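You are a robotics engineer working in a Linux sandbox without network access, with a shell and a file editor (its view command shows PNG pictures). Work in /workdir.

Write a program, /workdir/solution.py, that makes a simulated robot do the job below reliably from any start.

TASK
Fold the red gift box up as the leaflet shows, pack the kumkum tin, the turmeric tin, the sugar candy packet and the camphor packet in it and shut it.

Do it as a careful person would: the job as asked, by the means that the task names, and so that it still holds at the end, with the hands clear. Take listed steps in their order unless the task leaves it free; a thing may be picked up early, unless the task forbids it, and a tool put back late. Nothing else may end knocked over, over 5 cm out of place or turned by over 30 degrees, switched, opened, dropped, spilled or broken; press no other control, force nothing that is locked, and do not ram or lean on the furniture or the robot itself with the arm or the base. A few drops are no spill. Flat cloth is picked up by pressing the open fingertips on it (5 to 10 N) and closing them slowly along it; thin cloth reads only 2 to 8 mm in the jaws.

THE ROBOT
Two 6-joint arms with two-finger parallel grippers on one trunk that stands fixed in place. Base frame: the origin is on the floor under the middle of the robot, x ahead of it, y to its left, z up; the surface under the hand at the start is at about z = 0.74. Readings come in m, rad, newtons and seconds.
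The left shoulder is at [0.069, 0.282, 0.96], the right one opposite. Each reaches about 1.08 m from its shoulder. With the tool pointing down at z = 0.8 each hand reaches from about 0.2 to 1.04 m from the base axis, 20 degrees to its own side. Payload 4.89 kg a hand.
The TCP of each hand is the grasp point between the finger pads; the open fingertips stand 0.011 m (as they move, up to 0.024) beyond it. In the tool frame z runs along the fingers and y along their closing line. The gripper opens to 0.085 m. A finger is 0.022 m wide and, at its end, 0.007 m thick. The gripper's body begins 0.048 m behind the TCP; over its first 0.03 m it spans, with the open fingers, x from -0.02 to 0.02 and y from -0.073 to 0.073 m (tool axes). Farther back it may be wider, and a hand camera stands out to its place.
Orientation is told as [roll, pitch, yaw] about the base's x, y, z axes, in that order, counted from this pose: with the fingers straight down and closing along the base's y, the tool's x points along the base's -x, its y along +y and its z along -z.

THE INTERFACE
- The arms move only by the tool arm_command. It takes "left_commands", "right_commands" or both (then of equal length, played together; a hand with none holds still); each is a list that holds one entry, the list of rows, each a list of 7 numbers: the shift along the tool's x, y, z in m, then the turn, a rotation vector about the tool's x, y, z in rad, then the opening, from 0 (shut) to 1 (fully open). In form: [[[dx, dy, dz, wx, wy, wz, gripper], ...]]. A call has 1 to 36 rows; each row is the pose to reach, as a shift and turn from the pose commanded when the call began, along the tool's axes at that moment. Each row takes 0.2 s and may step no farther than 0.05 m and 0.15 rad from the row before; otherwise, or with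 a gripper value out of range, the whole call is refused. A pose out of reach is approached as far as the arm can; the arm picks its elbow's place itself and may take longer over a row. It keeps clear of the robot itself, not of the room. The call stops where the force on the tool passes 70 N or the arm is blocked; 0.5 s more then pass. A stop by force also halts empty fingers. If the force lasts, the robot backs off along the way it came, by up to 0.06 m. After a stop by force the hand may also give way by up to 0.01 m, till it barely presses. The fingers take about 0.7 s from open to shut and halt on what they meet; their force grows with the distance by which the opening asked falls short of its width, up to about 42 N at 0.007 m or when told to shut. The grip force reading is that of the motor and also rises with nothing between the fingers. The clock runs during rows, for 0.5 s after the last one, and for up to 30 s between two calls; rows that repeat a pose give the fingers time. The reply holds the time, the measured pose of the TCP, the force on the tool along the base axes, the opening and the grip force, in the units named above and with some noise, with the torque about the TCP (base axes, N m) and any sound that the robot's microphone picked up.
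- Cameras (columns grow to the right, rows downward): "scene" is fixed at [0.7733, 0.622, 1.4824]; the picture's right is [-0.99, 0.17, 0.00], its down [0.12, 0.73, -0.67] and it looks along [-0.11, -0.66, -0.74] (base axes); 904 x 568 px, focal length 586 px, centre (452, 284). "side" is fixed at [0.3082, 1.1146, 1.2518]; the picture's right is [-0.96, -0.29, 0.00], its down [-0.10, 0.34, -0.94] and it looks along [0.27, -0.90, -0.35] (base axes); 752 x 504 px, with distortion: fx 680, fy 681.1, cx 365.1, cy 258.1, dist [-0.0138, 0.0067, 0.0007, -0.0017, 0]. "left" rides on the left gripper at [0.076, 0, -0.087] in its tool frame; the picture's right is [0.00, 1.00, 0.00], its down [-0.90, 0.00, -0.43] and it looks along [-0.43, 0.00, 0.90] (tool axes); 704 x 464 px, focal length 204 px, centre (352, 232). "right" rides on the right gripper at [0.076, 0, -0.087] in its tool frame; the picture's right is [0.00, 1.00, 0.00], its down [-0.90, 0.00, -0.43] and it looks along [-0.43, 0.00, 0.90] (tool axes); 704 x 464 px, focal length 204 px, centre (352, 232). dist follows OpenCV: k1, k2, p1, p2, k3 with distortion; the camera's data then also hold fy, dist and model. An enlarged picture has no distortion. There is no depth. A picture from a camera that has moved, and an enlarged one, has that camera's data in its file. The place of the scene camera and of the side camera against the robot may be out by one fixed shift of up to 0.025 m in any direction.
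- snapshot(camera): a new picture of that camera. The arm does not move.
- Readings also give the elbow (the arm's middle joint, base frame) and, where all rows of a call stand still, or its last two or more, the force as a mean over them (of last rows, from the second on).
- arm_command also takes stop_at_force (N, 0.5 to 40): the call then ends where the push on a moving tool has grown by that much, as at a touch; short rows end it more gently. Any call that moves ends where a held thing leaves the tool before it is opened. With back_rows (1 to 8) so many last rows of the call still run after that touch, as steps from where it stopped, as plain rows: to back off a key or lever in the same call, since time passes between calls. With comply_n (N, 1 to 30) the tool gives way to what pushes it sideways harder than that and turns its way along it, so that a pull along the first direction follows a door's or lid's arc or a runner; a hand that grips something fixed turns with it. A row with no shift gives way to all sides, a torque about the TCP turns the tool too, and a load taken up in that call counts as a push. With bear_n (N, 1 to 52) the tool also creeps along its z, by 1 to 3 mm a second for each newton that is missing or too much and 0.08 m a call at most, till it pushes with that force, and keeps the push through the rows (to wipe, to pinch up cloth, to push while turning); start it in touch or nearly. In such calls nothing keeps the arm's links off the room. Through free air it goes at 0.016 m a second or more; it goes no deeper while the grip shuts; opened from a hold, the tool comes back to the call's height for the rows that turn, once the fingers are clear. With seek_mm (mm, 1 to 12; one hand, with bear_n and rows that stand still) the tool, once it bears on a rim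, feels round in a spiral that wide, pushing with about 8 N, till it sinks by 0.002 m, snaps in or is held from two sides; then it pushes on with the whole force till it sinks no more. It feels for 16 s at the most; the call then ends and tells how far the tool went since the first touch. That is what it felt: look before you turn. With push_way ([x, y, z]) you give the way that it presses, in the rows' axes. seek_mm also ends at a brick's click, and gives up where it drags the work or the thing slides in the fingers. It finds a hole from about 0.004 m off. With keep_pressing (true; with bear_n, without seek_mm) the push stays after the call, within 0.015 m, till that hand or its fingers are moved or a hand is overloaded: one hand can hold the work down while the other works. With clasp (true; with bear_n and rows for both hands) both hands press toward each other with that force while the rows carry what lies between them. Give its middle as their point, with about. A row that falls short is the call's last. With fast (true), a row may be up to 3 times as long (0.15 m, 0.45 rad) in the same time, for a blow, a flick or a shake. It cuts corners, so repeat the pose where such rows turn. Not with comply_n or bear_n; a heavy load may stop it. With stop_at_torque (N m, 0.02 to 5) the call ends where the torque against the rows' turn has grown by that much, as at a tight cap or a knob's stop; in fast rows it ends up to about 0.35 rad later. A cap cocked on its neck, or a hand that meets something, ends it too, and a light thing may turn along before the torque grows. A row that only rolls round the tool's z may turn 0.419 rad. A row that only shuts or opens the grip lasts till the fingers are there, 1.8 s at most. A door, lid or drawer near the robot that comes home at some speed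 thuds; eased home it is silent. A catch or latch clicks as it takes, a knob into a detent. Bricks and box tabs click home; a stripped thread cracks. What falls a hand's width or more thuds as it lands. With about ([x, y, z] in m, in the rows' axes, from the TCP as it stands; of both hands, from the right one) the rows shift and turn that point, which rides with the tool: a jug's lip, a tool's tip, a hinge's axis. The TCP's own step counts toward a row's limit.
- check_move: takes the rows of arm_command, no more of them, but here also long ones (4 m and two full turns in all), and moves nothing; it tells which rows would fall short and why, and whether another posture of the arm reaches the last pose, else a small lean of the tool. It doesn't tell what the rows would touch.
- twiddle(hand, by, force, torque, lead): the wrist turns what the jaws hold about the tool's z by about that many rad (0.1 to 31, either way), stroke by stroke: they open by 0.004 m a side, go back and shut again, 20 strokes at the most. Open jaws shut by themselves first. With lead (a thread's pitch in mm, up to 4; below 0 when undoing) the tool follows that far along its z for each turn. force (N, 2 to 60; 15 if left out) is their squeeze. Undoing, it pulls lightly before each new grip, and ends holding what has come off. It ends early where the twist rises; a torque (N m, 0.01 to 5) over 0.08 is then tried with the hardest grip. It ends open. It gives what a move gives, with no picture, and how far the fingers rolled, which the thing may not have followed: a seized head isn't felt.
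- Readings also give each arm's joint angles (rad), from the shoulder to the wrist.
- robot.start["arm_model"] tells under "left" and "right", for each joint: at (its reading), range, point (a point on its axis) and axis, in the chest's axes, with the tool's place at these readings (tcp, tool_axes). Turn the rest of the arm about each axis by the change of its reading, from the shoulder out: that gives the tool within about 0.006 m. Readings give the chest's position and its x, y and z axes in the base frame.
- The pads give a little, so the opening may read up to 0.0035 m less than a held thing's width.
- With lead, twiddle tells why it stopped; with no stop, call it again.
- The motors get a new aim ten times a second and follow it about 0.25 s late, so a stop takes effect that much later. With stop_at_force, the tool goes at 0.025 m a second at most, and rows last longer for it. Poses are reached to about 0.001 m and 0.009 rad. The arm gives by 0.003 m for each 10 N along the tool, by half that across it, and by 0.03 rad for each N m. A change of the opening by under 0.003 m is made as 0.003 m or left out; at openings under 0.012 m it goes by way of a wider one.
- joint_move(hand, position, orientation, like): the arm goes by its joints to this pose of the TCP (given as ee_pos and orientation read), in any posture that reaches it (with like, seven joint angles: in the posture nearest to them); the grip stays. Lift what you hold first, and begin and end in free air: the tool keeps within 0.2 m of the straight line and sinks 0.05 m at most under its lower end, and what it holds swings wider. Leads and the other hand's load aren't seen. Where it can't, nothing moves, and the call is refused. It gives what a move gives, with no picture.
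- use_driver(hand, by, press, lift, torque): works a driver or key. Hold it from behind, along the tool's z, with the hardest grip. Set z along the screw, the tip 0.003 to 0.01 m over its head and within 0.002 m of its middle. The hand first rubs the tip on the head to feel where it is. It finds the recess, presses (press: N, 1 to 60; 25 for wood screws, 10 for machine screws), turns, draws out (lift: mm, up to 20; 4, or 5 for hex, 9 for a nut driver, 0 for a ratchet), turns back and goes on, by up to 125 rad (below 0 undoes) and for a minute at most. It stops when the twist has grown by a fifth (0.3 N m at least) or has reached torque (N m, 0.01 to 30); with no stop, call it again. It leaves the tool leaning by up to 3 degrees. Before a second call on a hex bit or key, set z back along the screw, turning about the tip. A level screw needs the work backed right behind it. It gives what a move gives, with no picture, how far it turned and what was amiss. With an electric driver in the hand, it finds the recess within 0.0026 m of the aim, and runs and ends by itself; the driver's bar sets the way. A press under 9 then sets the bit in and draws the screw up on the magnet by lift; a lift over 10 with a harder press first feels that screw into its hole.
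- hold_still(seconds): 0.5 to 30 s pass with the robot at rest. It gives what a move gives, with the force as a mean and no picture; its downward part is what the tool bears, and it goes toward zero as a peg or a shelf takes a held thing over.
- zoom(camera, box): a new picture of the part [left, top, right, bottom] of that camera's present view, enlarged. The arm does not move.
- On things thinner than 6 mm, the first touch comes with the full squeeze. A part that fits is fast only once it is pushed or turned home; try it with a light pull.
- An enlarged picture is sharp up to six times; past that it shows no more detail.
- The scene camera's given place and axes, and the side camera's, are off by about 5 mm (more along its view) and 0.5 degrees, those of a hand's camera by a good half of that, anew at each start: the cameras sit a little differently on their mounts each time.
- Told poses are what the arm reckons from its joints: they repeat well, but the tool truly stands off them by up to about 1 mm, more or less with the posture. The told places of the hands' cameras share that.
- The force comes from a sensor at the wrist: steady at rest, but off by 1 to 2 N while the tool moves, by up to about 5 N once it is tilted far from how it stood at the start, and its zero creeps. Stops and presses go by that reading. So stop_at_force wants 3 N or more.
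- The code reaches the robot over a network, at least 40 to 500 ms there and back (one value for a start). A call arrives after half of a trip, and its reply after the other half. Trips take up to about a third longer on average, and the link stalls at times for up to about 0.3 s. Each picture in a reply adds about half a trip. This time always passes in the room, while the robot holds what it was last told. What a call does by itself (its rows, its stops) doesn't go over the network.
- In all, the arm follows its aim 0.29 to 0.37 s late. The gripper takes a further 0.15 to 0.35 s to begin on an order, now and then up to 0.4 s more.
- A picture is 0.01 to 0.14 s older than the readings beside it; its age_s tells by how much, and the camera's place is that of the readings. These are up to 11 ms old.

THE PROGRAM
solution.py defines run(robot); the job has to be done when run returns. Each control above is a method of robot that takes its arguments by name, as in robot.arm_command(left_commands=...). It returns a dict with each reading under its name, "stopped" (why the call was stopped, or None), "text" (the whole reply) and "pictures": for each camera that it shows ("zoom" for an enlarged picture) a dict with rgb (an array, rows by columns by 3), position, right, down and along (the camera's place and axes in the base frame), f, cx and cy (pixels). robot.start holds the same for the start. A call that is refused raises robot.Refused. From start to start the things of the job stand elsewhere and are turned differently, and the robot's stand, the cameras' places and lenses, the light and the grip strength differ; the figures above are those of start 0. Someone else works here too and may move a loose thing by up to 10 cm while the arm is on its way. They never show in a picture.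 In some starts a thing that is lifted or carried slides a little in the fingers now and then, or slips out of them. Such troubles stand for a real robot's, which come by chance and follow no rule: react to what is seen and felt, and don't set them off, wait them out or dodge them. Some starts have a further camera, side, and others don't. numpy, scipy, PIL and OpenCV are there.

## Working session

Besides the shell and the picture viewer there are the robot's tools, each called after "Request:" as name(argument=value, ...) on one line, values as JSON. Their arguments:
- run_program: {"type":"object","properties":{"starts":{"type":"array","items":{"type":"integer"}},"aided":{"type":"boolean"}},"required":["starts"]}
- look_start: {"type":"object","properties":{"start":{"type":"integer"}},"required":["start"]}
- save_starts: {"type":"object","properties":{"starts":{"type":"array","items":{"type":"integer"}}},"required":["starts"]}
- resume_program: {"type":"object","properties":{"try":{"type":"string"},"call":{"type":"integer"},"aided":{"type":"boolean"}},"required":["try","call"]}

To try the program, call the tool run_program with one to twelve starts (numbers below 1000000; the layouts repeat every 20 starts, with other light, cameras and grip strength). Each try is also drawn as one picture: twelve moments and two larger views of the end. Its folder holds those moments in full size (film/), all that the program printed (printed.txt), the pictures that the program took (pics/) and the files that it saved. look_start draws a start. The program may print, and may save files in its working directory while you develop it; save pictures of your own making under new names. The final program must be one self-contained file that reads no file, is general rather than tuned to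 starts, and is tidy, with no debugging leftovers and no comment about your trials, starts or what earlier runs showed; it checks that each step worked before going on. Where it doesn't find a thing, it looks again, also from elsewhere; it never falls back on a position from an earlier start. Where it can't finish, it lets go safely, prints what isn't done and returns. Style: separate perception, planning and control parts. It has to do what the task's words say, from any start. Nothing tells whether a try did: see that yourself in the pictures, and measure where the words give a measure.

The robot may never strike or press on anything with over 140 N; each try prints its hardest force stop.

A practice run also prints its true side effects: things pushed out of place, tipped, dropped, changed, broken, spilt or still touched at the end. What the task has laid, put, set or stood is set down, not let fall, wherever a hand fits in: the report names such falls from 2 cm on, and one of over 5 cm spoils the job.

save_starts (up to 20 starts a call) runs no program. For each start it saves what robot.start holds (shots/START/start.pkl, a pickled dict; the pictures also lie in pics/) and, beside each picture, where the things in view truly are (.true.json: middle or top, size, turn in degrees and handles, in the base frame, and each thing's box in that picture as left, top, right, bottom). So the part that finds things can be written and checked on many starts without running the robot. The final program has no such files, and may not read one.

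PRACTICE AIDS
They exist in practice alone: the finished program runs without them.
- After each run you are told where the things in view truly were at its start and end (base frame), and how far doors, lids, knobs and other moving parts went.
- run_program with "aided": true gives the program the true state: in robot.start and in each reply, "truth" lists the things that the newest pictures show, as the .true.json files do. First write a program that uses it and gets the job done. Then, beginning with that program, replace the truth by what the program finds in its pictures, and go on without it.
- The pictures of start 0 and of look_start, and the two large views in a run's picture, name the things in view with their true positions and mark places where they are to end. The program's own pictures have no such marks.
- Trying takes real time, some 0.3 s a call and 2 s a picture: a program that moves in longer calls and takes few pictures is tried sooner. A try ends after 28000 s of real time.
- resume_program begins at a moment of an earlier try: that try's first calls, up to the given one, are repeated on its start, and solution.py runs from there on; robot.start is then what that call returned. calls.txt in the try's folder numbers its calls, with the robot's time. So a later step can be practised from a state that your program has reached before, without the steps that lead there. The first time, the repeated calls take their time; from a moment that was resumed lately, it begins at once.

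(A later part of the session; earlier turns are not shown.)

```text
truly, at the start (base frame, m): red gift box middle [0.469, 0.005, 0.741], turned -150.0 degrees; kumkum tin middle [0.441, 0.202, 0.752], turned 140.0 degrees; red gift box inside top [0.471, 0.001, 0.743], turned -150.0 degrees; turmeric tin middle [0.637, 0.31, 0.752], turned -128.0 degrees; sugar candy packet middle [0.407, -0.306, 0.752], turned 128.0 degrees; camphor packet middle [0.528, -0.343, 0.751], turned -78.0 degrees; red gift box left front ear middle [0.527, 0.134, 0.741], turned to -0.0 degrees (shut 90.0, open 0.0); red gift box left inner wall middle [0.627, 0.096, 0.741], turned to 0.0 degrees (shut 90.0, open 0.0); red gift box left wall top middle [0.601, 0.081, 0.741], turned to 0.0 degrees (shut 90.0, open 0.0); red gift box left outer wall middle [0.574, 0.066, 0.741], turned to -0.0 degrees (shut 90.0, open 0.0); red gift box tuck flap middle [0.592, -0.207, 0.741], turned to -0.0 degrees (shut 90.0, open 0.0); red gift box front wall middle [0.427, 0.077, 0.741], turned to 0.0 degrees (shut 90.0, open 0.0); red gift box left back ear middle [0.61, -0.009, 0.741], turned to 0.0 degrees (shut 90.0, open 0.0); red gift box lid middle [0.553, -0.139, 0.741], turned to -0.0 degrees (shut 90.0, open 0.0); red gift box left lid wing middle [0.641, -0.089, 0.741], turned to 0.0 degrees (shut 90.0, open 0.0); red gift box right lid wing middle [0.465, -0.191, 0.741], turned to 0.0 degrees (shut 90.0, open 0.0)
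truly, at the end (base frame, m): red gift box middle [0.533, 0.001, 0.741], turned -90.0 degrees; kumkum tin middle [0.511, 0.006, 0.755], turned -123.0 degrees; red gift box inside top [0.537, 0.001, 0.743], turned -90.0 degrees; turmeric tin middle [0.557, 0.005, 0.755], turned -112.0 degrees; sugar candy packet middle [0.53, -0.05, 0.755], turned 179.0 degrees; camphor packet middle [0.527, 0.055, 0.754], turned -1.0 degrees; red gift box right wall top middle [0.534, -0.09, 0.796], turned to 92.2 degrees (shut 90.0, open 0.0); red gift box left wall top middle [0.533, 0.091, 0.797], turned to 88.0 degrees (shut 90.0, open 0.0); red gift box right front ear middle [0.502, -0.09, 0.768], turned to 89.5 degrees (shut 90.0, open 0.0); red gift box left front ear middle [0.501, 0.091, 0.768], turned to 89.5 degrees (shut 90.0, open 0.0); red gift box right outer wall middle [0.534, -0.093, 0.769], turned to 89.5 degrees (shut 90.0, open 0.0); red gift box left outer wall middle [0.533, 0.094, 0.769], turned to 89.5 degrees (shut 90.0, open 0.0); red gift box right lid wing middle [0.534, -0.082, 0.775], turned to 89.5 degrees (shut 90.0, open 0.0); red gift box left lid wing middle [0.533, 0.083, 0.775], turned to 89.1 degrees (shut 90.0, open 0.0); red gift box right inner wall middle [0.534, -0.086, 0.769], turned to 87.1 degrees (shut 90.0, open 0.0); red gift box left inner wall middle [0.533, 0.087, 0.77], turned to 91.2 degrees (shut 90.0, open 0.0)
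truly, parts that move: red gift box left front ear turns from 90 (shut) to 0 (open) degrees: -0 at the start, -71.7 to 157.2 on the way, 89.5 at the end; red gift box left inner wall turns from 90 (shut) to 0 (open) degrees: 0 at the start, 0 to 109.5 on the way, 91.2 at the end; red gift box left wall top turns from 90 (shut) to 0 (open) degrees: 0 at the start, 0 to 99.1 on the way, 88 at the end; red gift box left outer wall turns from 90 (shut) to 0 (open) degrees: -0 at the start, -0.2 to 90.4 on the way, 89.5 at the end; red gift box tuck flap turns from 90 (shut) to 0 (open) degrees: -0 at the start, -0 to 103.4 on the way, 88.8 at the end; red gift box front wall turns from 90 (shut) to 0 (open) degrees: 0 at the start, -0.1 to 158.8 on the way, 89.4 at the end; red gift box left back ear turns from 90 (shut) to 0 (open) degrees: 0 at the start, -71.9 to 152.9 on the way, 89.5 at the end; red gift box lid turns from 90 (shut) to 0 (open) degrees: -0 at the start, -9.4 to 90.8 on the way, 90.8 at the end
The box is folded, packed and shut.

start 105: the program ran to its end; ended at 679 s after 389 calls; force stops 0; side effects: none; picture: runs/078_start105/film.png
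truly, at the start (base frame, m): red gift box middle [0.674, 0.045, 0.741], turned -173.0 degrees; kumkum tin middle [0.708, 0.222, 0.752], turned -51.0 degrees; red gift box inside top [0.675, 0.041, 0.743], turned -173.0 degrees; turmeric tin middle [0.556, 0.198, 0.752], turned -109.0 degrees; sugar candy packet middle [0.548, -0.395, 0.752], turned -117.0 degrees; camphor packet middle [0.629, -0.441, 0.751], turned -81.0 degrees; red gift box front wall middle [0.665, 0.128, 0.741], turned to 0.0 degrees (shut 90.0, open 0.0); red gift box tuck flap middle [0.702, -0.199, 0.741], turned to -0.0 degrees (shut 90.0, open 0.0); red gift box right front ear middle [0.551, 0.114, 0.741], turned to -0.0 degrees (shut 90.0, open 0.0); red gift box left front ear middle [0.779, 0.14, 0.741], turned to -0.0 degrees (shut 90.0, open 0.0); red gift box lid middle [0.693, -0.12, 0.741], turned to -0.0 degrees (shut 90.0, open 0.0); red gift box right lid wing middle [0.592, -0.133, 0.741], turned to 0.0 degrees (shut 90.0, open 0.0); red gift box right outer wall middle [0.554, 0.031, 0.741], turned to -0.0 degrees (shut 90.0, open 0.0); red gift box left outer wall middle [0.795, 0.059, 0.741], turned to -0.0 degrees (shut 90.0, open 0.0); red gift box left lid wing middle [0.795, -0.11, 0.741], turned to 0.0 degrees (shut 90.0, open 0.0); red gift box right wall top middle [0.523, 0.028, 0.741], turned to -0.0 degrees (shut 90.0, open 0.0)
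truly, at the end (base frame, m): red gift box middle [0.57, 0.003, 0.741], turned -90.0 degrees; kumkum tin middle [0.548, 0.009, 0.755], turned 1.0 degrees; red gift box inside top [0.574, 0.003, 0.743], turned -90.0 degrees; turmeric tin middle [0.594, 0.009, 0.755], turned -72.0 degrees; sugar candy packet middle [0.565, -0.046, 0.755], turned 179.0 degrees; camphor packet middle [0.564, 0.059, 0.754], turned 1.0 degrees; red gift box right wall top middle [0.57, -0.087, 0.797], turned to 84.9 degrees (shut 90.0, open 0.0); red gift box left wall top middle [0.569, 0.093, 0.796], turned to 93.0 degrees (shut 90.0, open 0.0); red gift box right front ear middle [0.538, -0.087, 0.768], turned to 89.5 degrees (shut 90.0, open 0.0); red gift box right outer wall middle [0.57, -0.091, 0.769], turned to 89.5 degrees (shut 90.0, open 0.0); red gift box left front ear middle [0.537, 0.093, 0.768], turned to 89.5 degrees (shut 90.0, open 0.0); red gift box right lid wing middle [0.57, -0.079, 0.775], turned to 90.1 degrees (shut 90.0, open 0.0); red gift box left outer wall middle [0.569, 0.096, 0.769], turned to 89.5 degrees (shut 90.0, open 0.0); red gift box right inner wall middle [0.57, -0.083, 0.77], turned to 94.3 degrees (shut 90.0, open 0.0); red gift box left lid wing middle [0.569, 0.085, 0.775], turned to 89.3 degrees (shut 90.0, open 0.0); red gift box left inner wall middle [0.569, 0.089, 0.769], turned to 86.3 degrees (shut 90.0, open 0.0)
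truly, parts that move: red gift box front wall turns from 90 (shut) to 0 (open) degrees: 0 at the start, -0.2 to 158.2 on the way, 89.3 at the end; red gift box tuck flap turns from 90 (shut) to 0 (open) degrees: -0 at the start, -0 to 102.8 on the way, 89.3 at the end; red gift box right front ear turns from 90 (shut) to 0 (open) degrees: -0 at the start, -69.6 to 157.4 on the way, 89.5 at the end; red gift box left front ear turns from 90 (shut) to 0 (open) degrees: -0 at the start, -69.6 to 156.1 on the way, 89.5 at the end; red gift box lid turns from 90 (shut) to 0 (open) degrees: -0 at the start, -8.2 to 90.2 on the way, 90.2 at the end; red gift box right lid wing turns from 90 (shut) to 0 (open) degrees: 0 at the start, 0 to 158.4 on the way, 90.1 at the end; red gift box right outer wall turns from 90 (shut) to 0 (open) degrees: -0 at the start, -0.1 to 90.4 on the way, 89.5 at the end; red gift box left outer wall turns from 90 (shut) to 0 (open) degrees: -0 at the start, -0.2 to 90.4 on the way, 89.5 at the end
Trying to lay the blank out: stopped in row 5 (left hand): the held thing left the tool; the commanded pose is now the measured one.
Trying to fold and lock the right side: the tabs didn't click.
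The box is folded, packed and shut.

start 106: the program ran to its end; ended at 647 s after 341 calls; force stops 1, the hardest at 70 N; side effects: none; picture: runs/078_start106/film.png
truly, at the start (base frame, m): red gift box middle [0.587, 0.009, 0.741], turned -66.0 degrees; kumkum tin middle [0.641, 0.236, 0.752], turned 110.0 degrees; red gift box inside top [0.59, 0.01, 0.743], turned -66.0 degrees; turmeric tin middle [0.717, 0.255, 0.752], turned 84.0 degrees; sugar candy packet middle [0.558, -0.338, 0.752], turned 21.0 degrees; camphor packet middle [0.706, -0.316, 0.751], turned 95.0 degrees; red gift box left back ear middle [0.617, 0.147, 0.741], turned to 0.0 degrees (shut 90.0, open 0.0); red gift box right front ear middle [0.557, -0.13, 0.741], turned to -0.0 degrees (shut 90.0, open 0.0); red gift box left inner wall middle [0.514, 0.175, 0.741], turned to 0.0 degrees (shut 90.0, open 0.0); red gift box left wall top middle [0.526, 0.148, 0.741], turned to 0.0 degrees (shut 90.0, open 0.0); red gift box left outer wall middle [0.538, 0.119, 0.741], turned to -0.0 degrees (shut 90.0, open 0.0); red gift box right inner wall middle [0.66, -0.158, 0.741], turned to 0.0 degrees (shut 90.0, open 0.0); red gift box left lid wing middle [0.699, 0.169, 0.741], turned to 0.0 degrees (shut 90.0, open 0.0); red gift box right wall top middle [0.647, -0.131, 0.741], turned to 0.0 degrees (shut 90.0, open 0.0); red gift box right outer wall middle [0.635, -0.102, 0.741], turned to -0.0 degrees (shut 90.0, open 0.0); red gift box left front ear middle [0.465, 0.081, 0.741], turned to -0.0 degrees (shut 90.0, open 0.0)
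truly, at the end (base frame, m): red gift box middle [0.564, 0.037, 0.741], turned -89.0 degrees; kumkum tin middle [0.54, 0.041, 0.755], turned 128.0 degrees; red gift box inside top [0.568, 0.037, 0.743], turned -89.0 degrees; turmeric tin middle [0.587, 0.041, 0.755], turned 108.0 degrees; sugar candy packet middle [0.558, -0.015, 0.755], turned 0.0 degrees; camphor packet middle [0.558, 0.094, 0.754], turned -178.0 degrees; red gift box left wall top middle [0.563, 0.127, 0.797], turned to 88.2 degrees (shut 90.0, open 0.0); red gift box right wall top middle [0.565, -0.054, 0.797], turned to 87.5 degrees (shut 90.0, open 0.0); red gift box left front ear middle [0.531, 0.126, 0.768], turned to 89.5 degrees (shut 90.0, open 0.0); red gift box right front ear middle [0.533, -0.054, 0.768], turned to 89.5 degrees (shut 90.0, open 0.0); red gift box left outer wall middle [0.563, 0.13, 0.769], turned to 89.5 degrees (shut 90.0, open 0.0); red gift box right outer wall middle [0.565, -0.057, 0.769], turned to 89.5 degrees (shut 90.0, open 0.0); red gift box left lid wing middle [0.563, 0.118, 0.775], turned to 90.6 degrees (shut 90.0, open 0.0); red gift box right lid wing middle [0.565, -0.046, 0.775], turned to 88.8 degrees (shut 90.0, open 0.0); red gift box left inner wall middle [0.563, 0.123, 0.77], turned to 91.1 degrees (shut 90.0, open 0.0); red gift box right inner wall middle [0.565, -0.05, 0.77], turned to 91.7 degrees (shut 90.0, open 0.0)
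truly, parts that move: red gift box left back ear turns from 90 (shut) to 0 (open) degrees: 0 at the start, -67.1 to 155.7 on the way, 89.5 at the end; red gift box right front ear turns from 90 (shut) to 0 (open) degrees: -0 at the start, -61.2 to 156.2 on the way, 89.5 at the end; red gift box left inner wall turns from 90 (shut) to 0 (open) degrees: 0 at the start, 0 to 110.1 on the way, 91.1 at the end; red gift box left wall top turns from 90 (shut) to 0 (open) degrees: 0 at the start, 0 to 99.1 on the way, 88.2 at the end; red gift box left outer wall turns from 90 (shut) to 0 (open) degrees: -0 at the start, -0.1 to 90.4 on the way, 89.5 at the end; red gift box right inner wall turns from 90 (shut) to 0 (open) degrees: 0 at the start, 0 to 109.2 on the way, 91.7 at the end; red gift box left lid wing turns from 90 (shut) to 0 (open) degrees: 0 at the start, 0 to 158.8 on the way, 90.6 at the end; red gift box right wall top turns from 90 (shut) to 0 (open) degrees: 0 at the start, 0 to 99.1 on the way, 87.5 at the end
The box is folded, packed and shut.

start 107: the program ran to its end; ended at 683 s after 360 calls; force stops 0; side effects: none; picture: runs/078_start107/film.png
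truly, at the start (base frame, m): red gift box middle [0.515, -0.124, 0.741], turned -135.0 degrees; kumkum tin middle [0.736, 0.232, 0.752], turned 122.0 degrees; red gift box inside top [0.518, -0.127, 0.743], turned -135.0 degrees; turmeric tin middle [0.658, 0.36, 0.752], turned 105.0 degrees; sugar candy packet middle [0.523, -0.383, 0.752], turned 142.0 degrees; camphor packet middle [0.624, -0.425, 0.751], turned 100.0 degrees; red gift box tuck flap middle [0.687, -0.298, 0.741], turned to -0.0 degrees (shut 90.0, open 0.0); red gift box right lid wing middle [0.56, -0.315, 0.741], turned to 0.0 degrees (shut 90.0, open 0.0); red gift box lid middle [0.632, -0.242, 0.741], turned to -0.0 degrees (shut 90.0, open 0.0); red gift box right back ear middle [0.491, -0.263, 0.741], turned to 0.0 degrees (shut 90.0, open 0.0); red gift box back wall middle [0.574, -0.184, 0.741], turned to -0.0 degrees (shut 90.0, open 0.0); red gift box left lid wing middle [0.705, -0.171, 0.741], turned to 0.0 degrees (shut 90.0, open 0.0); red gift box left front ear middle [0.538, 0.016, 0.741], turned to -0.0 degrees (shut 90.0, open 0.0); red gift box left inner wall middle [0.644, 0.004, 0.741], turned to 0.0 degrees (shut 90.0, open 0.0); red gift box left wall top middle [0.623, -0.017, 0.741], turned to 0.0 degrees (shut 90.0, open 0.0); red gift box left outer wall middle [0.601, -0.039, 0.741], turned to -0.0 degrees (shut 90.0, open 0.0)
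truly, at the end (base frame, m): red gift box middle [0.533, 0.003, 0.741], turned -91.0 degrees; kumkum tin middle [0.509, 0.008, 0.755], turned 153.0 degrees; red gift box inside top [0.537, 0.003, 0.743], turned -91.0 degrees; turmeric tin middle [0.556, 0.008, 0.755], turned 118.0 degrees; sugar candy packet middle [0.528, -0.048, 0.755], turned 180.0 degrees; camphor packet middle [0.528, 0.06, 0.754], turned 178.0 degrees; red gift box right wall top middle [0.532, -0.087, 0.797], turned to 86.4 degrees (shut 90.0, open 0.0); red gift box left wall top middle [0.533, 0.094, 0.796], turned to 91.5 degrees (shut 90.0, open 0.0); red gift box right front ear middle [0.5, -0.086, 0.768], turned to 89.5 degrees (shut 90.0, open 0.0); red gift box left front ear middle [0.501, 0.094, 0.768], turned to 89.5 degrees (shut 90.0, open 0.0); red gift box right outer wall middle [0.532, -0.09, 0.769], turned to 89.5 degrees (shut 90.0, open 0.0); red gift box left outer wall middle [0.533, 0.097, 0.769], turned to 89.5 degrees (shut 90.0, open 0.0); red gift box right lid wing middle [0.532, -0.079, 0.775], turned to 90.0 degrees (shut 90.0, open 0.0); red gift box left lid wing middle [0.533, 0.085, 0.775], turned to 90.2 degrees (shut 90.0, open 0.0); red gift box right inner wall middle [0.532, -0.083, 0.77], turned to 92.9 degrees (shut 90.0, open 0.0); red gift box left inner wall middle [0.533, 0.09, 0.769], turned to 87.7 degrees (shut 90.0, open 0.0)
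truly, parts that move: red gift box tuck flap turns from 90 (shut) to 0 (open) degrees: -0 at the start, -0 to 107.4 on the way, 89.3 at the end; red gift box right lid wing turns from 90 (shut) to 0 (open) degrees: 0 at the start, 0 to 157.5 on the way, 90 at the end; red gift box lid turns from 90 (shut) to 0 (open) degrees: -0 at the start, -9.3 to 90.3 on the way, 90.3 at the end; red gift box right back ear turns from 90 (shut) to 0 (open) degrees: 0 at the start, -72.4 to 156.7 on the way, 89.5 at the end; red gift box back wall turns from 90 (shut) to 0 (open) degrees: -0 at the start, -0 to 160.5 on the way, 91.1 at the end; red gift box left lid wing turns from 90 (shut) to 0 (open) degrees: 0 at the start, 0 to 157.8 on the way, 90.2 at the end; red gift box left front ear turns from 90 (shut) to 0 (open) degrees: -0 at the start, -70.4 to 157.7 on the way, 89.5 at the end; red gift box left inner wall turns from 90 (shut) to 0 (open) degrees: 0 at the start, 0 to 110 on the way, 87.7 at the end
The box is folded, packed and shut.
```

View /workdir/runs/078_start105/film.png

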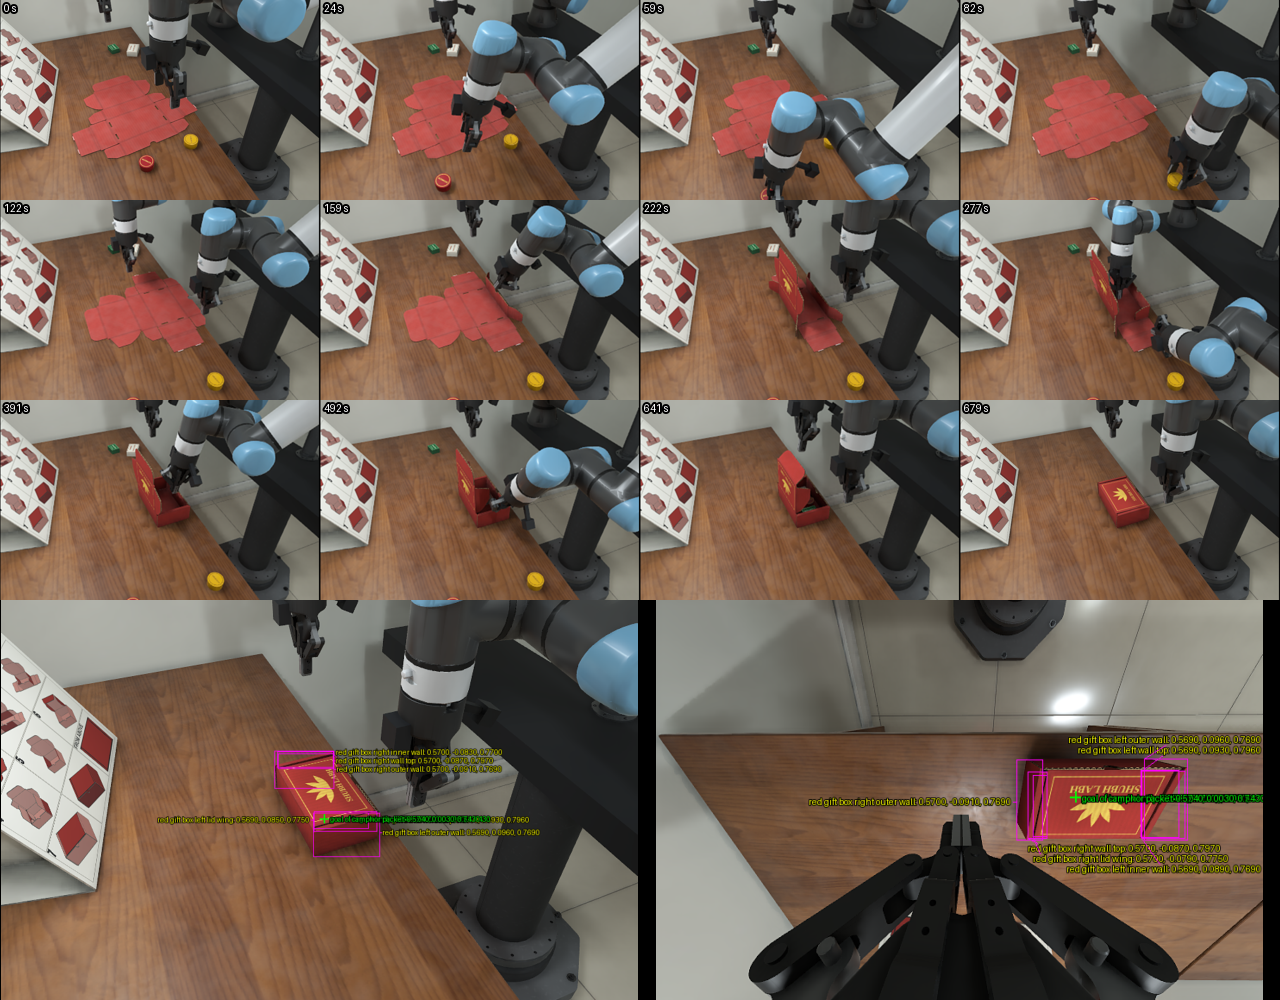

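View /workdir/runs/078_start250007/film.png

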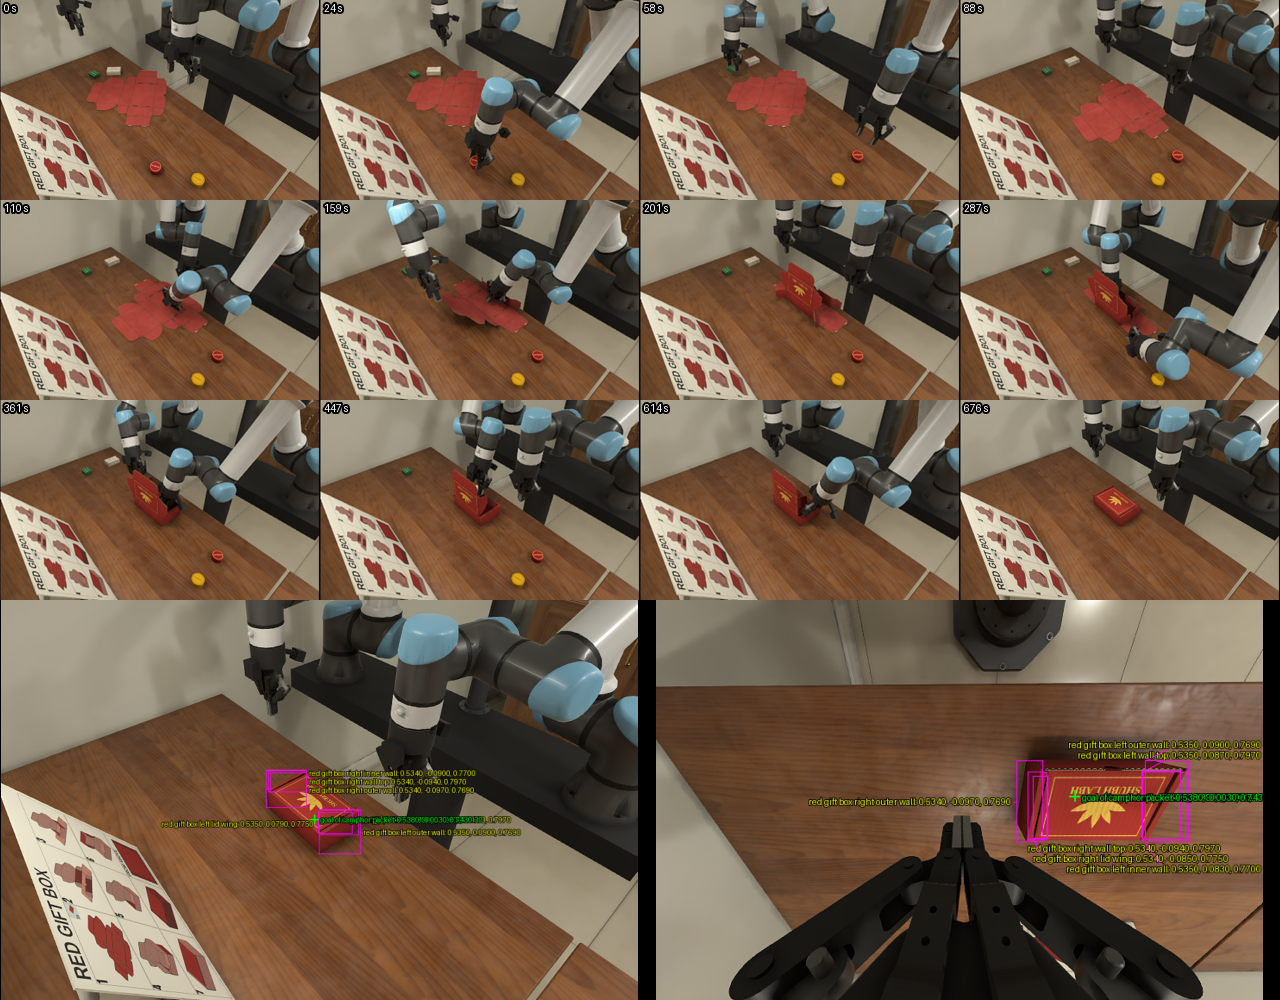

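```bash
cd /workdir && ls runs/078_start105 && head -5 runs/078_start105/calls.txt | cut -c1-250; for d in runs/078_*; do echo "$d clicks: $(grep -o click $d/calls.txt | wc -l) left-tool: $(grep -c 'left the tool' $d/calls.txt) limit: $(grep -c limit $d/calls.txt) thud: $(grep -c thud $d/calls.txt)"; done
```

```text
calls.txt
film
film.png
pics
printed.txt
solution.py
1 2.3 s arm_command
2 2.4 s snapshot
3 2.9 s snapshot
4 6.7 s arm_command
5 6.8 s snapshot
runs/078_start104 clicks: 0 left-tool: 0 limit: 0 thud: 0
runs/078_start105 clicks: 0 left-tool: 0 limit: 0 thud: 0
runs/078_start106 clicks: 0 left-tool: 0 limit: 0 thud: 0
runs/078_start107 clicks: 0 left-tool: 0 limit: 0 thud: 0
runs/078_start108 clicks: 0 left-tool: 0 limit: 0 thud: 0
runs/078_start250001 clicks: 0 left-tool: 0 limit: 0 thud: 0
runs/078_start250007 clicks: 0 left-tool: 0 limit: 0 thud: 0
runs/078_start250010 clicks: 0 left-tool: 0 limit: 0 thud: 0
runs/078_start250013 clicks: 0 left-tool: 0 limit: 0 thud: 0
runs/078_start250018 clicks: 0 left-tool: 0 limit: 0 thud: 0
runs/078_start43 clicks: 0 left-tool: 0 limit: 0 thud: 0
runs/078_start5207 clicks: 0 left-tool: 0 limit: 0 thud: 0
```

Request:
run_program(starts=[476123,640008,417000,52302,683409,7771,140852,93114,365555,28016,804037,11119])

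```text
start 476123: the program ran to its end; ended at 618 s after 342 calls; force stops 0; side effects: none; picture: runs/079_start476123/film.png
truly, at the start (base frame, m): red gift box middle [0.614, 0.017, 0.741], turned -111.0 degrees; kumkum tin middle [0.712, 0.276, 0.752], turned 1.0 degrees; red gift box inside top [0.617, 0.015, 0.743], turned -111.0 degrees; turmeric tin middle [0.918, 0.048, 0.752], turned 50.0 degrees; sugar candy packet middle [0.563, -0.407, 0.752], turned -74.0 degrees; camphor packet middle [0.755, -0.225, 0.751], turned 100.0 degrees; red gift box left front ear middle [0.579, 0.154, 0.741], turned to -0.0 degrees (shut 90.0, open 0.0); red gift box left outer wall middle [0.658, 0.129, 0.741], turned to -0.0 degrees (shut 90.0, open 0.0); red gift box left wall top middle [0.669, 0.158, 0.741], turned to 0.0 degrees (shut 90.0, open 0.0); red gift box left inner wall middle [0.68, 0.186, 0.741], turned to 0.0 degrees (shut 90.0, open 0.0); red gift box front wall middle [0.536, 0.047, 0.741], turned to 0.0 degrees (shut 90.0, open 0.0); red gift box left back ear middle [0.733, 0.093, 0.741], turned to 0.0 degrees (shut 90.0, open 0.0); red gift box back wall middle [0.692, -0.014, 0.741], turned to -0.0 degrees (shut 90.0, open 0.0); red gift box right lid wing middle [0.732, -0.14, 0.741], turned to 0.0 degrees (shut 90.0, open 0.0); red gift box right front ear middle [0.495, -0.06, 0.741], turned to -0.0 degrees (shut 90.0, open 0.0); red gift box left lid wing middle [0.807, 0.05, 0.741], turned to 0.0 degrees (shut 90.0, open 0.0)
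truly, at the end (base frame, m): red gift box middle [0.573, -0.001, 0.741], turned -89.0 degrees; kumkum tin middle [0.549, 0.004, 0.755], turned 31.0 degrees; red gift box inside top [0.577, -0.001, 0.743], turned -89.0 degrees; turmeric tin middle [0.597, 0.006, 0.755], turned 78.0 degrees; sugar candy packet middle [0.57, -0.051, 0.755], turned 0.0 degrees; camphor packet middle [0.565, 0.056, 0.754], turned 4.0 degrees; red gift box right wall top middle [0.575, -0.091, 0.796], turned to 93.4 degrees (shut 90.0, open 0.0); red gift box left wall top middle [0.571, 0.089, 0.796], turned to 92.6 degrees (shut 90.0, open 0.0); red gift box right front ear middle [0.543, -0.092, 0.768], turned to 89.5 degrees (shut 90.0, open 0.0); red gift box left front ear middle [0.539, 0.088, 0.768], turned to 89.5 degrees (shut 90.0, open 0.0); red gift box right outer wall middle [0.575, -0.094, 0.769], turned to 89.5 degrees (shut 90.0, open 0.0); red gift box left outer wall middle [0.57, 0.093, 0.769], turned to 89.5 degrees (shut 90.0, open 0.0); red gift box right lid wing middle [0.575, -0.083, 0.775], turned to 90.4 degrees (shut 90.0, open 0.0); red gift box left lid wing middle [0.571, 0.081, 0.775], turned to 89.6 degrees (shut 90.0, open 0.0); red gift box right inner wall middle [0.575, -0.087, 0.769], turned to 85.9 degrees (shut 90.0, open 0.0); red gift box left inner wall middle [0.571, 0.085, 0.769], turned to 86.7 degrees (shut 90.0, open 0.0)
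truly, parts that move: red gift box left front ear turns from 90 (shut) to 0 (open) degrees: -0 at the start, -70 to 155.5 on the way, 89.5 at the end; red gift box left outer wall turns from 90 (shut) to 0 (open) degrees: -0 at the start, -0.1 to 90.4 on the way, 89.5 at the end; red gift box left wall top turns from 90 (shut) to 0 (open) degrees: 0 at the start, 0 to 98.5 on the way, 92.6 at the end; red gift box left inner wall turns from 90 (shut) to 0 (open) degrees: 0 at the start, 0 to 110.6 on the way, 86.7 at the end; red gift box front wall turns from 90 (shut) to 0 (open) degrees: 0 at the start, -0.1 to 158.3 on the way, 89.4 at the end; red gift box left back ear turns from 90 (shut) to 0 (open) degrees: 0 at the start, -65.5 to 153.7 on the way, 89.5 at the end; red gift box back wall turns from 90 (shut) to 0 (open) degrees: -0 at the start, -0.1 to 159 on the way, 91 at the end; red gift box right lid wing turns from 90 (shut) to 0 (open) degrees: 0 at the start, 0 to 159.2 on the way, 90.4 at the end
The box is folded, packed and shut.

start 640008: the program ran to its end; ended at 626 s after 356 calls; force stops 0; side effects: none; picture: runs/079_start640008/film.png
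truly, at the start (base frame, m): red gift box middle [0.673, 0.044, 0.741], turned -105.0 degrees; kumkum tin middle [0.829, 0.307, 0.752], turned -103.0 degrees; red gift box inside top [0.677, 0.043, 0.743], turned -105.0 degrees; turmeric tin middle [0.65, 0.378, 0.752], turned 56.0 degrees; sugar candy packet middle [0.759, -0.269, 0.752], turned 164.0 degrees; camphor packet middle [0.803, -0.172, 0.751], turned 57.0 degrees; red gift box left front ear middle [0.624, 0.177, 0.741], turned to -0.0 degrees (shut 90.0, open 0.0); red gift box left inner wall middle [0.722, 0.22, 0.741], turned to 0.0 degrees (shut 90.0, open 0.0); red gift box left wall top middle [0.714, 0.191, 0.741], turned to 0.0 degrees (shut 90.0, open 0.0); red gift box left outer wall middle [0.705, 0.161, 0.741], turned to -0.0 degrees (shut 90.0, open 0.0); red gift box front wall middle [0.593, 0.067, 0.741], turned to 0.0 degrees (shut 90.0, open 0.0); red gift box left back ear middle [0.783, 0.133, 0.741], turned to 0.0 degrees (shut 90.0, open 0.0); red gift box right inner wall middle [0.625, -0.131, 0.741], turned to 0.0 degrees (shut 90.0, open 0.0); red gift box right wall top middle [0.633, -0.102, 0.741], turned to 0.0 degrees (shut 90.0, open 0.0); red gift box right front ear middle [0.563, -0.044, 0.741], turned to -0.0 degrees (shut 90.0, open 0.0); red gift box back wall middle [0.754, 0.022, 0.741], turned to -0.0 degrees (shut 90.0, open 0.0)
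truly, at the end (base frame, m): red gift box middle [0.568, 0.036, 0.741], turned -90.0 degrees; kumkum tin middle [0.545, 0.042, 0.755], turned -84.0 degrees; red gift box inside top [0.572, 0.036, 0.743], turned -90.0 degrees; turmeric tin middle [0.592, 0.041, 0.755], turned 51.0 degrees; sugar candy packet middle [0.563, -0.015, 0.755], turned 180.0 degrees; camphor packet middle [0.561, 0.092, 0.754], turned -1.0 degrees; red gift box right wall top middle [0.568, -0.054, 0.797], turned to 87.7 degrees (shut 90.0, open 0.0); red gift box left wall top middle [0.568, 0.126, 0.796], turned to 93.3 degrees (shut 90.0, open 0.0); red gift box right front ear middle [0.536, -0.054, 0.768], turned to 89.5 degrees (shut 90.0, open 0.0); red gift box left front ear middle [0.536, 0.126, 0.768], turned to 89.5 degrees (shut 90.0, open 0.0); red gift box right outer wall middle [0.568, -0.058, 0.769], turned to 89.5 degrees (shut 90.0, open 0.0); red gift box left outer wall middle [0.568, 0.129, 0.769], turned to 89.5 degrees (shut 90.0, open 0.0); red gift box right lid wing middle [0.568, -0.047, 0.775], turned to 88.8 degrees (shut 90.0, open 0.0); red gift box left lid wing middle [0.568, 0.118, 0.775], turned to 89.2 degrees (shut 90.0, open 0.0); red gift box right inner wall middle [0.568, -0.051, 0.77], turned to 91.6 degrees (shut 90.0, open 0.0); red gift box left inner wall middle [0.568, 0.122, 0.769], turned to 86.0 degrees (shut 90.0, open 0.0)
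truly, parts that move: red gift box left front ear turns from 90 (shut) to 0 (open) degrees: -0 at the start, -70.1 to 157.9 on the way, 89.5 at the end; red gift box left inner wall turns from 90 (shut) to 0 (open) degrees: 0 at the start, 0 to 109.6 on the way, 86 at the end; red gift box left wall top turns from 90 (shut) to 0 (open) degrees: 0 at the start, 0 to 99.3 on the way, 93.3 at the end; red gift box left outer wall turns from 90 (shut) to 0 (open) degrees: -0 at the start, -0.1 to 90.4 on the way, 89.5 at the end; red gift box front wall turns from 90 (shut) to 0 (open) degrees: 0 at the start, -0.1 to 158.4 on the way, 89.4 at the end; red gift box left back ear turns from 90 (shut) to 0 (open) degrees: 0 at the start, -70.4 to 154.9 on the way, 89.5 at the end; red gift box right inner wall turns from 90 (shut) to 0 (open) degrees: 0 at the start, 0 to 108.3 on the way, 91.6 at the end; red gift box right wall top turns from 90 (shut) to 0 (open) degrees: 0 at the start, 0 to 98.9 on the way, 87.7 at the end
The box is folded, packed and shut.

start 417000: the program ran to its end; ended at 700 s after 394 calls; force stops 0; side effects: none; picture: runs/079_start417000/film.png
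truly, at the start (base frame, m): red gift box middle [0.721, 0.127, 0.741], turned 147.0 degrees; kumkum tin middle [0.549, 0.358, 0.752], turned -55.0 degrees; red gift box inside top [0.718, 0.124, 0.743], turned 147.0 degrees; turmeric tin middle [0.774, 0.337, 0.752], turned -82.0 degrees; sugar candy packet middle [0.494, -0.334, 0.752], turned 161.0 degrees; camphor packet middle [0.541, -0.21, 0.751], turned -175.0 degrees; red gift box tuck flap middle [0.588, -0.08, 0.741], turned to -0.0 degrees (shut 90.0, open 0.0); red gift box right front ear middle [0.669, 0.258, 0.741], turned to -0.0 degrees (shut 90.0, open 0.0); red gift box right inner wall middle [0.567, 0.225, 0.741], turned to 0.0 degrees (shut 90.0, open 0.0); red gift box left lid wing middle [0.716, -0.069, 0.741], turned to 0.0 degrees (shut 90.0, open 0.0); red gift box right wall top middle [0.593, 0.209, 0.741], turned to 0.0 degrees (shut 90.0, open 0.0); red gift box lid middle [0.631, -0.013, 0.741], turned to -0.0 degrees (shut 90.0, open 0.0); red gift box right outer wall middle [0.619, 0.192, 0.741], turned to -0.0 degrees (shut 90.0, open 0.0); red gift box right lid wing middle [0.544, 0.041, 0.741], turned to 0.0 degrees (shut 90.0, open 0.0); red gift box left back ear middle [0.772, -0.005, 0.741], turned to 0.0 degrees (shut 90.0, open 0.0); red gift box back wall middle [0.675, 0.056, 0.741], turned to -0.0 degrees (shut 90.0, open 0.0)
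truly, at the end (base frame, m): red gift box middle [0.523, 0.035, 0.741], turned -89.0 degrees; kumkum tin middle [0.502, 0.039, 0.755], turned -52.0 degrees; red gift box inside top [0.527, 0.035, 0.743], turned -89.0 degrees; turmeric tin middle [0.547, 0.04, 0.755], turned -76.0 degrees; sugar candy packet middle [0.52, -0.017, 0.755], turned -179.0 degrees; camphor packet middle [0.518, 0.091, 0.754], turned 178.0 degrees; red gift box right wall top middle [0.524, -0.055, 0.797], turned to 87.5 degrees (shut 90.0, open 0.0); red gift box left wall top middle [0.523, 0.125, 0.796], turned to 91.7 degrees (shut 90.0, open 0.0); red gift box right front ear middle [0.492, -0.056, 0.768], turned to 89.5 degrees (shut 90.0, open 0.0); red gift box left front ear middle [0.491, 0.125, 0.768], turned to 89.5 degrees (shut 90.0, open 0.0); red gift box right outer wall middle [0.524, -0.059, 0.769], turned to 89.5 degrees (shut 90.0, open 0.0); red gift box left outer wall middle [0.523, 0.128, 0.769], turned to 89.5 degrees (shut 90.0, open 0.0); red gift box right lid wing middle [0.524, -0.048, 0.776], turned to 88.9 degrees (shut 90.0, open 0.0); red gift box left lid wing middle [0.522, 0.117, 0.776], turned to 88.9 degrees (shut 90.0, open 0.0); red gift box right inner wall middle [0.524, -0.052, 0.77], turned to 91.7 degrees (shut 90.0, open 0.0); red gift box left inner wall middle [0.523, 0.121, 0.769], turned to 87.5 degrees (shut 90.0, open 0.0)
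truly, parts that move: red gift box tuck flap turns from 90 (shut) to 0 (open) degrees: -0 at the start, -0 to 101.6 on the way, 89.7 at the end; red gift box right front ear turns from 90 (shut) to 0 (open) degrees: -0 at the start, -69.7 to 155.8 on the way, 89.5 at the end; red gift box right inner wall turns from 90 (shut) to 0 (open) degrees: 0 at the start, 0 to 111.1 on the way, 91.7 at the end; red gift box left lid wing turns from 90 (shut) to 0 (open) degrees: 0 at the start, 0 to 155.8 on the way, 88.9 at the end; red gift box right wall top turns from 90 (shut) to 0 (open) degrees: 0 at the start, 0 to 99.1 on the way, 87.5 at the end; red gift box lid turns from 90 (shut) to 0 (open) degrees: -0 at the start, -8.5 to 89.9 on the way, 89.9 at the end; red gift box right outer wall turns from 90 (shut) to 0 (open) degrees: -0 at the start, -0 to 90.4 on the way, 89.5 at the end; red gift box right lid wing turns from 90 (shut) to 0 (open) degrees: 0 at the start, -0.1 to 155.9 on the way, 88.9 at the end
The box is folded, packed and shut.

start 52302: the program ran to its end; ended at 637 s after 350 calls; force stops 1, the hardest at 70 N; side effects: none; picture: runs/079_start52302/film.png
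truly, at the start (base frame, m): red gift box middle [0.53, 0.026, 0.741], turned -107.0 degrees; kumkum tin middle [0.506, 0.32, 0.752], turned -39.0 degrees; red gift box inside top [0.534, 0.024, 0.743], turned -107.0 degrees; turmeric tin middle [0.809, 0.156, 0.752], turned 91.0 degrees; sugar candy packet middle [0.582, -0.348, 0.752], turned 104.0 degrees; camphor packet middle [0.655, -0.213, 0.751], turned 29.0 degrees; red gift box right lid wing middle [0.662, -0.12, 0.741], turned to 0.0 degrees (shut 90.0, open 0.0); red gift box right back ear middle [0.577, -0.108, 0.741], turned to 0.0 degrees (shut 90.0, open 0.0); red gift box right inner wall middle [0.479, -0.149, 0.741], turned to 0.0 degrees (shut 90.0, open 0.0); red gift box right wall top middle [0.487, -0.12, 0.741], turned to 0.0 degrees (shut 90.0, open 0.0); red gift box left inner wall middle [0.582, 0.2, 0.741], turned to 0.0 degrees (shut 90.0, open 0.0); red gift box left wall top middle [0.574, 0.171, 0.741], turned to 0.0 degrees (shut 90.0, open 0.0); red gift box left back ear middle [0.642, 0.112, 0.741], turned to 0.0 degrees (shut 90.0, open 0.0); red gift box right outer wall middle [0.496, -0.091, 0.741], turned to -0.0 degrees (shut 90.0, open 0.0); red gift box left outer wall middle [0.565, 0.142, 0.741], turned to -0.0 degrees (shut 90.0, open 0.0); red gift box left lid wing middle [0.72, 0.076, 0.741], turned to 0.0 degrees (shut 90.0, open 0.0)
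truly, at the end (base frame, m): red gift box middle [0.524, 0.035, 0.741], turned -90.0 degrees; kumkum tin middle [0.5, 0.04, 0.755], turned -26.0 degrees; red gift box inside top [0.528, 0.035, 0.743], turned -90.0 degrees; turmeric tin middle [0.547, 0.041, 0.755], turned 129.0 degrees; sugar candy packet middle [0.52, -0.016, 0.755], turned 0.0 degrees; camphor packet middle [0.516, 0.091, 0.754], turned 4.0 degrees; red gift box right wall top middle [0.525, -0.055, 0.796], turned to 91.7 degrees (shut 90.0, open 0.0); red gift box left wall top middle [0.523, 0.125, 0.796], turned to 92.8 degrees (shut 90.0, open 0.0); red gift box right front ear middle [0.493, -0.055, 0.768], turned to 89.5 degrees (shut 90.0, open 0.0); red gift box left front ear middle [0.491, 0.125, 0.768], turned to 89.5 degrees (shut 90.0, open 0.0); red gift box right outer wall middle [0.525, -0.059, 0.769], turned to 89.5 degrees (shut 90.0, open 0.0); red gift box left outer wall middle [0.523, 0.128, 0.769], turned to 89.5 degrees (shut 90.0, open 0.0); red gift box right lid wing middle [0.525, -0.048, 0.775], turned to 88.9 degrees (shut 90.0, open 0.0); red gift box left lid wing middle [0.523, 0.117, 0.775], turned to 90.5 degrees (shut 90.0, open 0.0); red gift box right inner wall middle [0.525, -0.051, 0.769], turned to 87.5 degrees (shut 90.0, open 0.0); red gift box left inner wall middle [0.523, 0.121, 0.769], turned to 86.5 degrees (shut 90.0, open 0.0)
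truly, parts that move: red gift box right lid wing turns from 90 (shut) to 0 (open) degrees: 0 at the start, 0 to 155.4 on the way, 88.9 at the end; red gift box right back ear turns from 90 (shut) to 0 (open) degrees: 0 at the start, -72.6 to 155.7 on the way, 89.5 at the end; red gift box right inner wall turns from 90 (shut) to 0 (open) degrees: 0 at the start, 0 to 107 on the way, 87.5 at the end; red gift box right wall top turns from 90 (shut) to 0 (open) degrees: 0 at the start, 0 to 99.2 on the way, 91.7 at the end; red gift box left inner wall turns from 90 (shut) to 0 (open) degrees: 0 at the start, 0 to 110.4 on the way, 86.5 at the end; red gift box left wall top turns from 90 (shut) to 0 (open) degrees: 0 at the start, 0 to 99 on the way, 92.8 at the end; red gift box left back ear turns from 90 (shut) to 0 (open) degrees: 0 at the start, -72.6 to 154.9 on the way, 89.5 at the end; red gift box right outer wall turns from 90 (shut) to 0 (open) degrees: -0 at the start, -0 to 90.4 on the way, 89.5 at the end
The box is folded, packed and shut.

start 683409: the program ran to its end; ended at 680 s after 385 calls; force stops 1, the hardest at 70 N; side effects: none; picture: runs/079_start683409/film.png
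truly, at the start (base frame, m): red gift box middle [0.628, 0.026, 0.741], turned 122.0 degrees; kumkum tin middle [0.527, 0.471, 0.752], turned 159.0 degrees; red gift box inside top [0.625, 0.024, 0.743], turned 122.0 degrees; turmeric tin middle [0.779, 0.201, 0.752], turned -133.0 degrees; sugar candy packet middle [0.461, -0.217, 0.752], turned 33.0 degrees; camphor packet middle [0.743, -0.274, 0.751], turned 173.0 degrees; red gift box right front ear middle [0.637, 0.167, 0.741], turned to -0.0 degrees (shut 90.0, open 0.0); red gift box left lid wing middle [0.542, -0.15, 0.741], turned to 0.0 degrees (shut 90.0, open 0.0); red gift box right inner wall middle [0.531, 0.18, 0.741], turned to 0.0 degrees (shut 90.0, open 0.0); red gift box right wall top middle [0.547, 0.154, 0.741], turned to 0.0 degrees (shut 90.0, open 0.0); red gift box left back ear middle [0.62, -0.115, 0.741], turned to 0.0 degrees (shut 90.0, open 0.0); red gift box right outer wall middle [0.564, 0.128, 0.741], turned to -0.0 degrees (shut 90.0, open 0.0); red gift box lid middle [0.488, -0.063, 0.741], turned to -0.0 degrees (shut 90.0, open 0.0); red gift box tuck flap middle [0.421, -0.105, 0.741], turned to -0.0 degrees (shut 90.0, open 0.0); red gift box front wall middle [0.699, 0.071, 0.741], turned to 0.0 degrees (shut 90.0, open 0.0); red gift box back wall middle [0.557, -0.019, 0.741], turned to -0.0 degrees (shut 90.0, open 0.0)
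truly, at the end (base frame, m): red gift box middle [0.534, 0.037, 0.741], turned -90.0 degrees; kumkum tin middle [0.51, 0.043, 0.755], turned 156.0 degrees; red gift box inside top [0.538, 0.037, 0.743], turned -90.0 degrees; turmeric tin middle [0.559, 0.042, 0.755], turned -106.0 degrees; sugar candy packet middle [0.53, -0.014, 0.755], turned -2.0 degrees; camphor packet middle [0.529, 0.095, 0.754], turned 180.0 degrees; red gift box left wall top middle [0.535, 0.127, 0.797], turned to 86.5 degrees (shut 90.0, open 0.0); red gift box right wall top middle [0.534, -0.053, 0.796], turned to 93.1 degrees (shut 90.0, open 0.0); red gift box right front ear middle [0.502, -0.053, 0.768], turned to 89.5 degrees (shut 90.0, open 0.0); red gift box left front ear middle [0.503, 0.127, 0.768], turned to 89.5 degrees (shut 90.0, open 0.0); red gift box right outer wall middle [0.534, -0.057, 0.769], turned to 89.5 degrees (shut 90.0, open 0.0); red gift box left outer wall middle [0.535, 0.13, 0.769], turned to 89.5 degrees (shut 90.0, open 0.0); red gift box right lid wing middle [0.534, -0.045, 0.775], turned to 89.5 degrees (shut 90.0, open 0.0); red gift box left lid wing middle [0.535, 0.119, 0.775], turned to 89.5 degrees (shut 90.0, open 0.0); red gift box left inner wall middle [0.535, 0.123, 0.77], turned to 92.7 degrees (shut 90.0, open 0.0); red gift box right inner wall middle [0.534, -0.049, 0.769], turned to 86.2 degrees (shut 90.0, open 0.0)
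truly, parts that move: red gift box right front ear turns from 90 (shut) to 0 (open) degrees: -0 at the start, -66.5 to 156.6 on the way, 89.5 at the end; red gift box left lid wing turns from 90 (shut) to 0 (open) degrees: 0 at the start, 0 to 156.9 on the way, 89.5 at the end; red gift box right inner wall turns from 90 (shut) to 0 (open) degrees: 0 at the start, 0 to 110.3 on the way, 86.2 at the end; red gift box right wall top turns from 90 (shut) to 0 (open) degrees: 0 at the start, 0 to 99.3 on the way, 93.1 at the end; red gift box left back ear turns from 90 (shut) to 0 (open) degrees: 0 at the start, -72 to 156 on the way, 89.5 at the end; red gift box right outer wall turns from 90 (shut) to 0 (open) degrees: -0 at the start, -0.1 to 90.4 on the way, 89.5 at the end; red gift box lid turns from 90 (shut) to 0 (open) degrees: -0 at the start, -9.3 to 90.4 on the way, 90.4 at the end; red gift box tuck flap turns from 90 (shut) to 0 (open) degrees: -0 at the start, -0 to 101.8 on the way, 89.2 at the end
The box is folded, packed and shut.

start 7771: the program ran to its end; ended at 642 s after 370 calls; force stops 0; side effects: none; picture: runs/079_start7771/film.png
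truly, at the start (base frame, m): red gift box middle [0.54, -0.006, 0.741], turned 135.0 degrees; kumkum tin middle [0.467, 0.316, 0.752], turned -155.0 degrees; red gift box inside top [0.537, -0.009, 0.743], turned 135.0 degrees; turmeric tin middle [0.551, 0.373, 0.752], turned 35.0 degrees; sugar candy packet middle [0.62, -0.304, 0.752], turned 62.0 degrees; camphor packet middle [0.529, -0.323, 0.751], turned 92.0 degrees; red gift box left lid wing middle [0.492, -0.197, 0.741], turned to 0.0 degrees (shut 90.0, open 0.0); red gift box left back ear middle [0.561, -0.146, 0.741], turned to 0.0 degrees (shut 90.0, open 0.0); red gift box right front ear middle [0.518, 0.133, 0.741], turned to -0.0 degrees (shut 90.0, open 0.0); red gift box left inner wall middle [0.668, -0.136, 0.741], turned to 0.0 degrees (shut 90.0, open 0.0); red gift box left wall top middle [0.646, -0.115, 0.741], turned to 0.0 degrees (shut 90.0, open 0.0); red gift box left outer wall middle [0.625, -0.093, 0.741], turned to -0.0 degrees (shut 90.0, open 0.0); red gift box right outer wall middle [0.455, 0.08, 0.741], turned to -0.0 degrees (shut 90.0, open 0.0); red gift box right wall top middle [0.433, 0.102, 0.741], turned to 0.0 degrees (shut 90.0, open 0.0); red gift box right inner wall middle [0.412, 0.123, 0.741], turned to 0.0 degrees (shut 90.0, open 0.0); red gift box front wall middle [0.599, 0.052, 0.741], turned to 0.0 degrees (shut 90.0, open 0.0)
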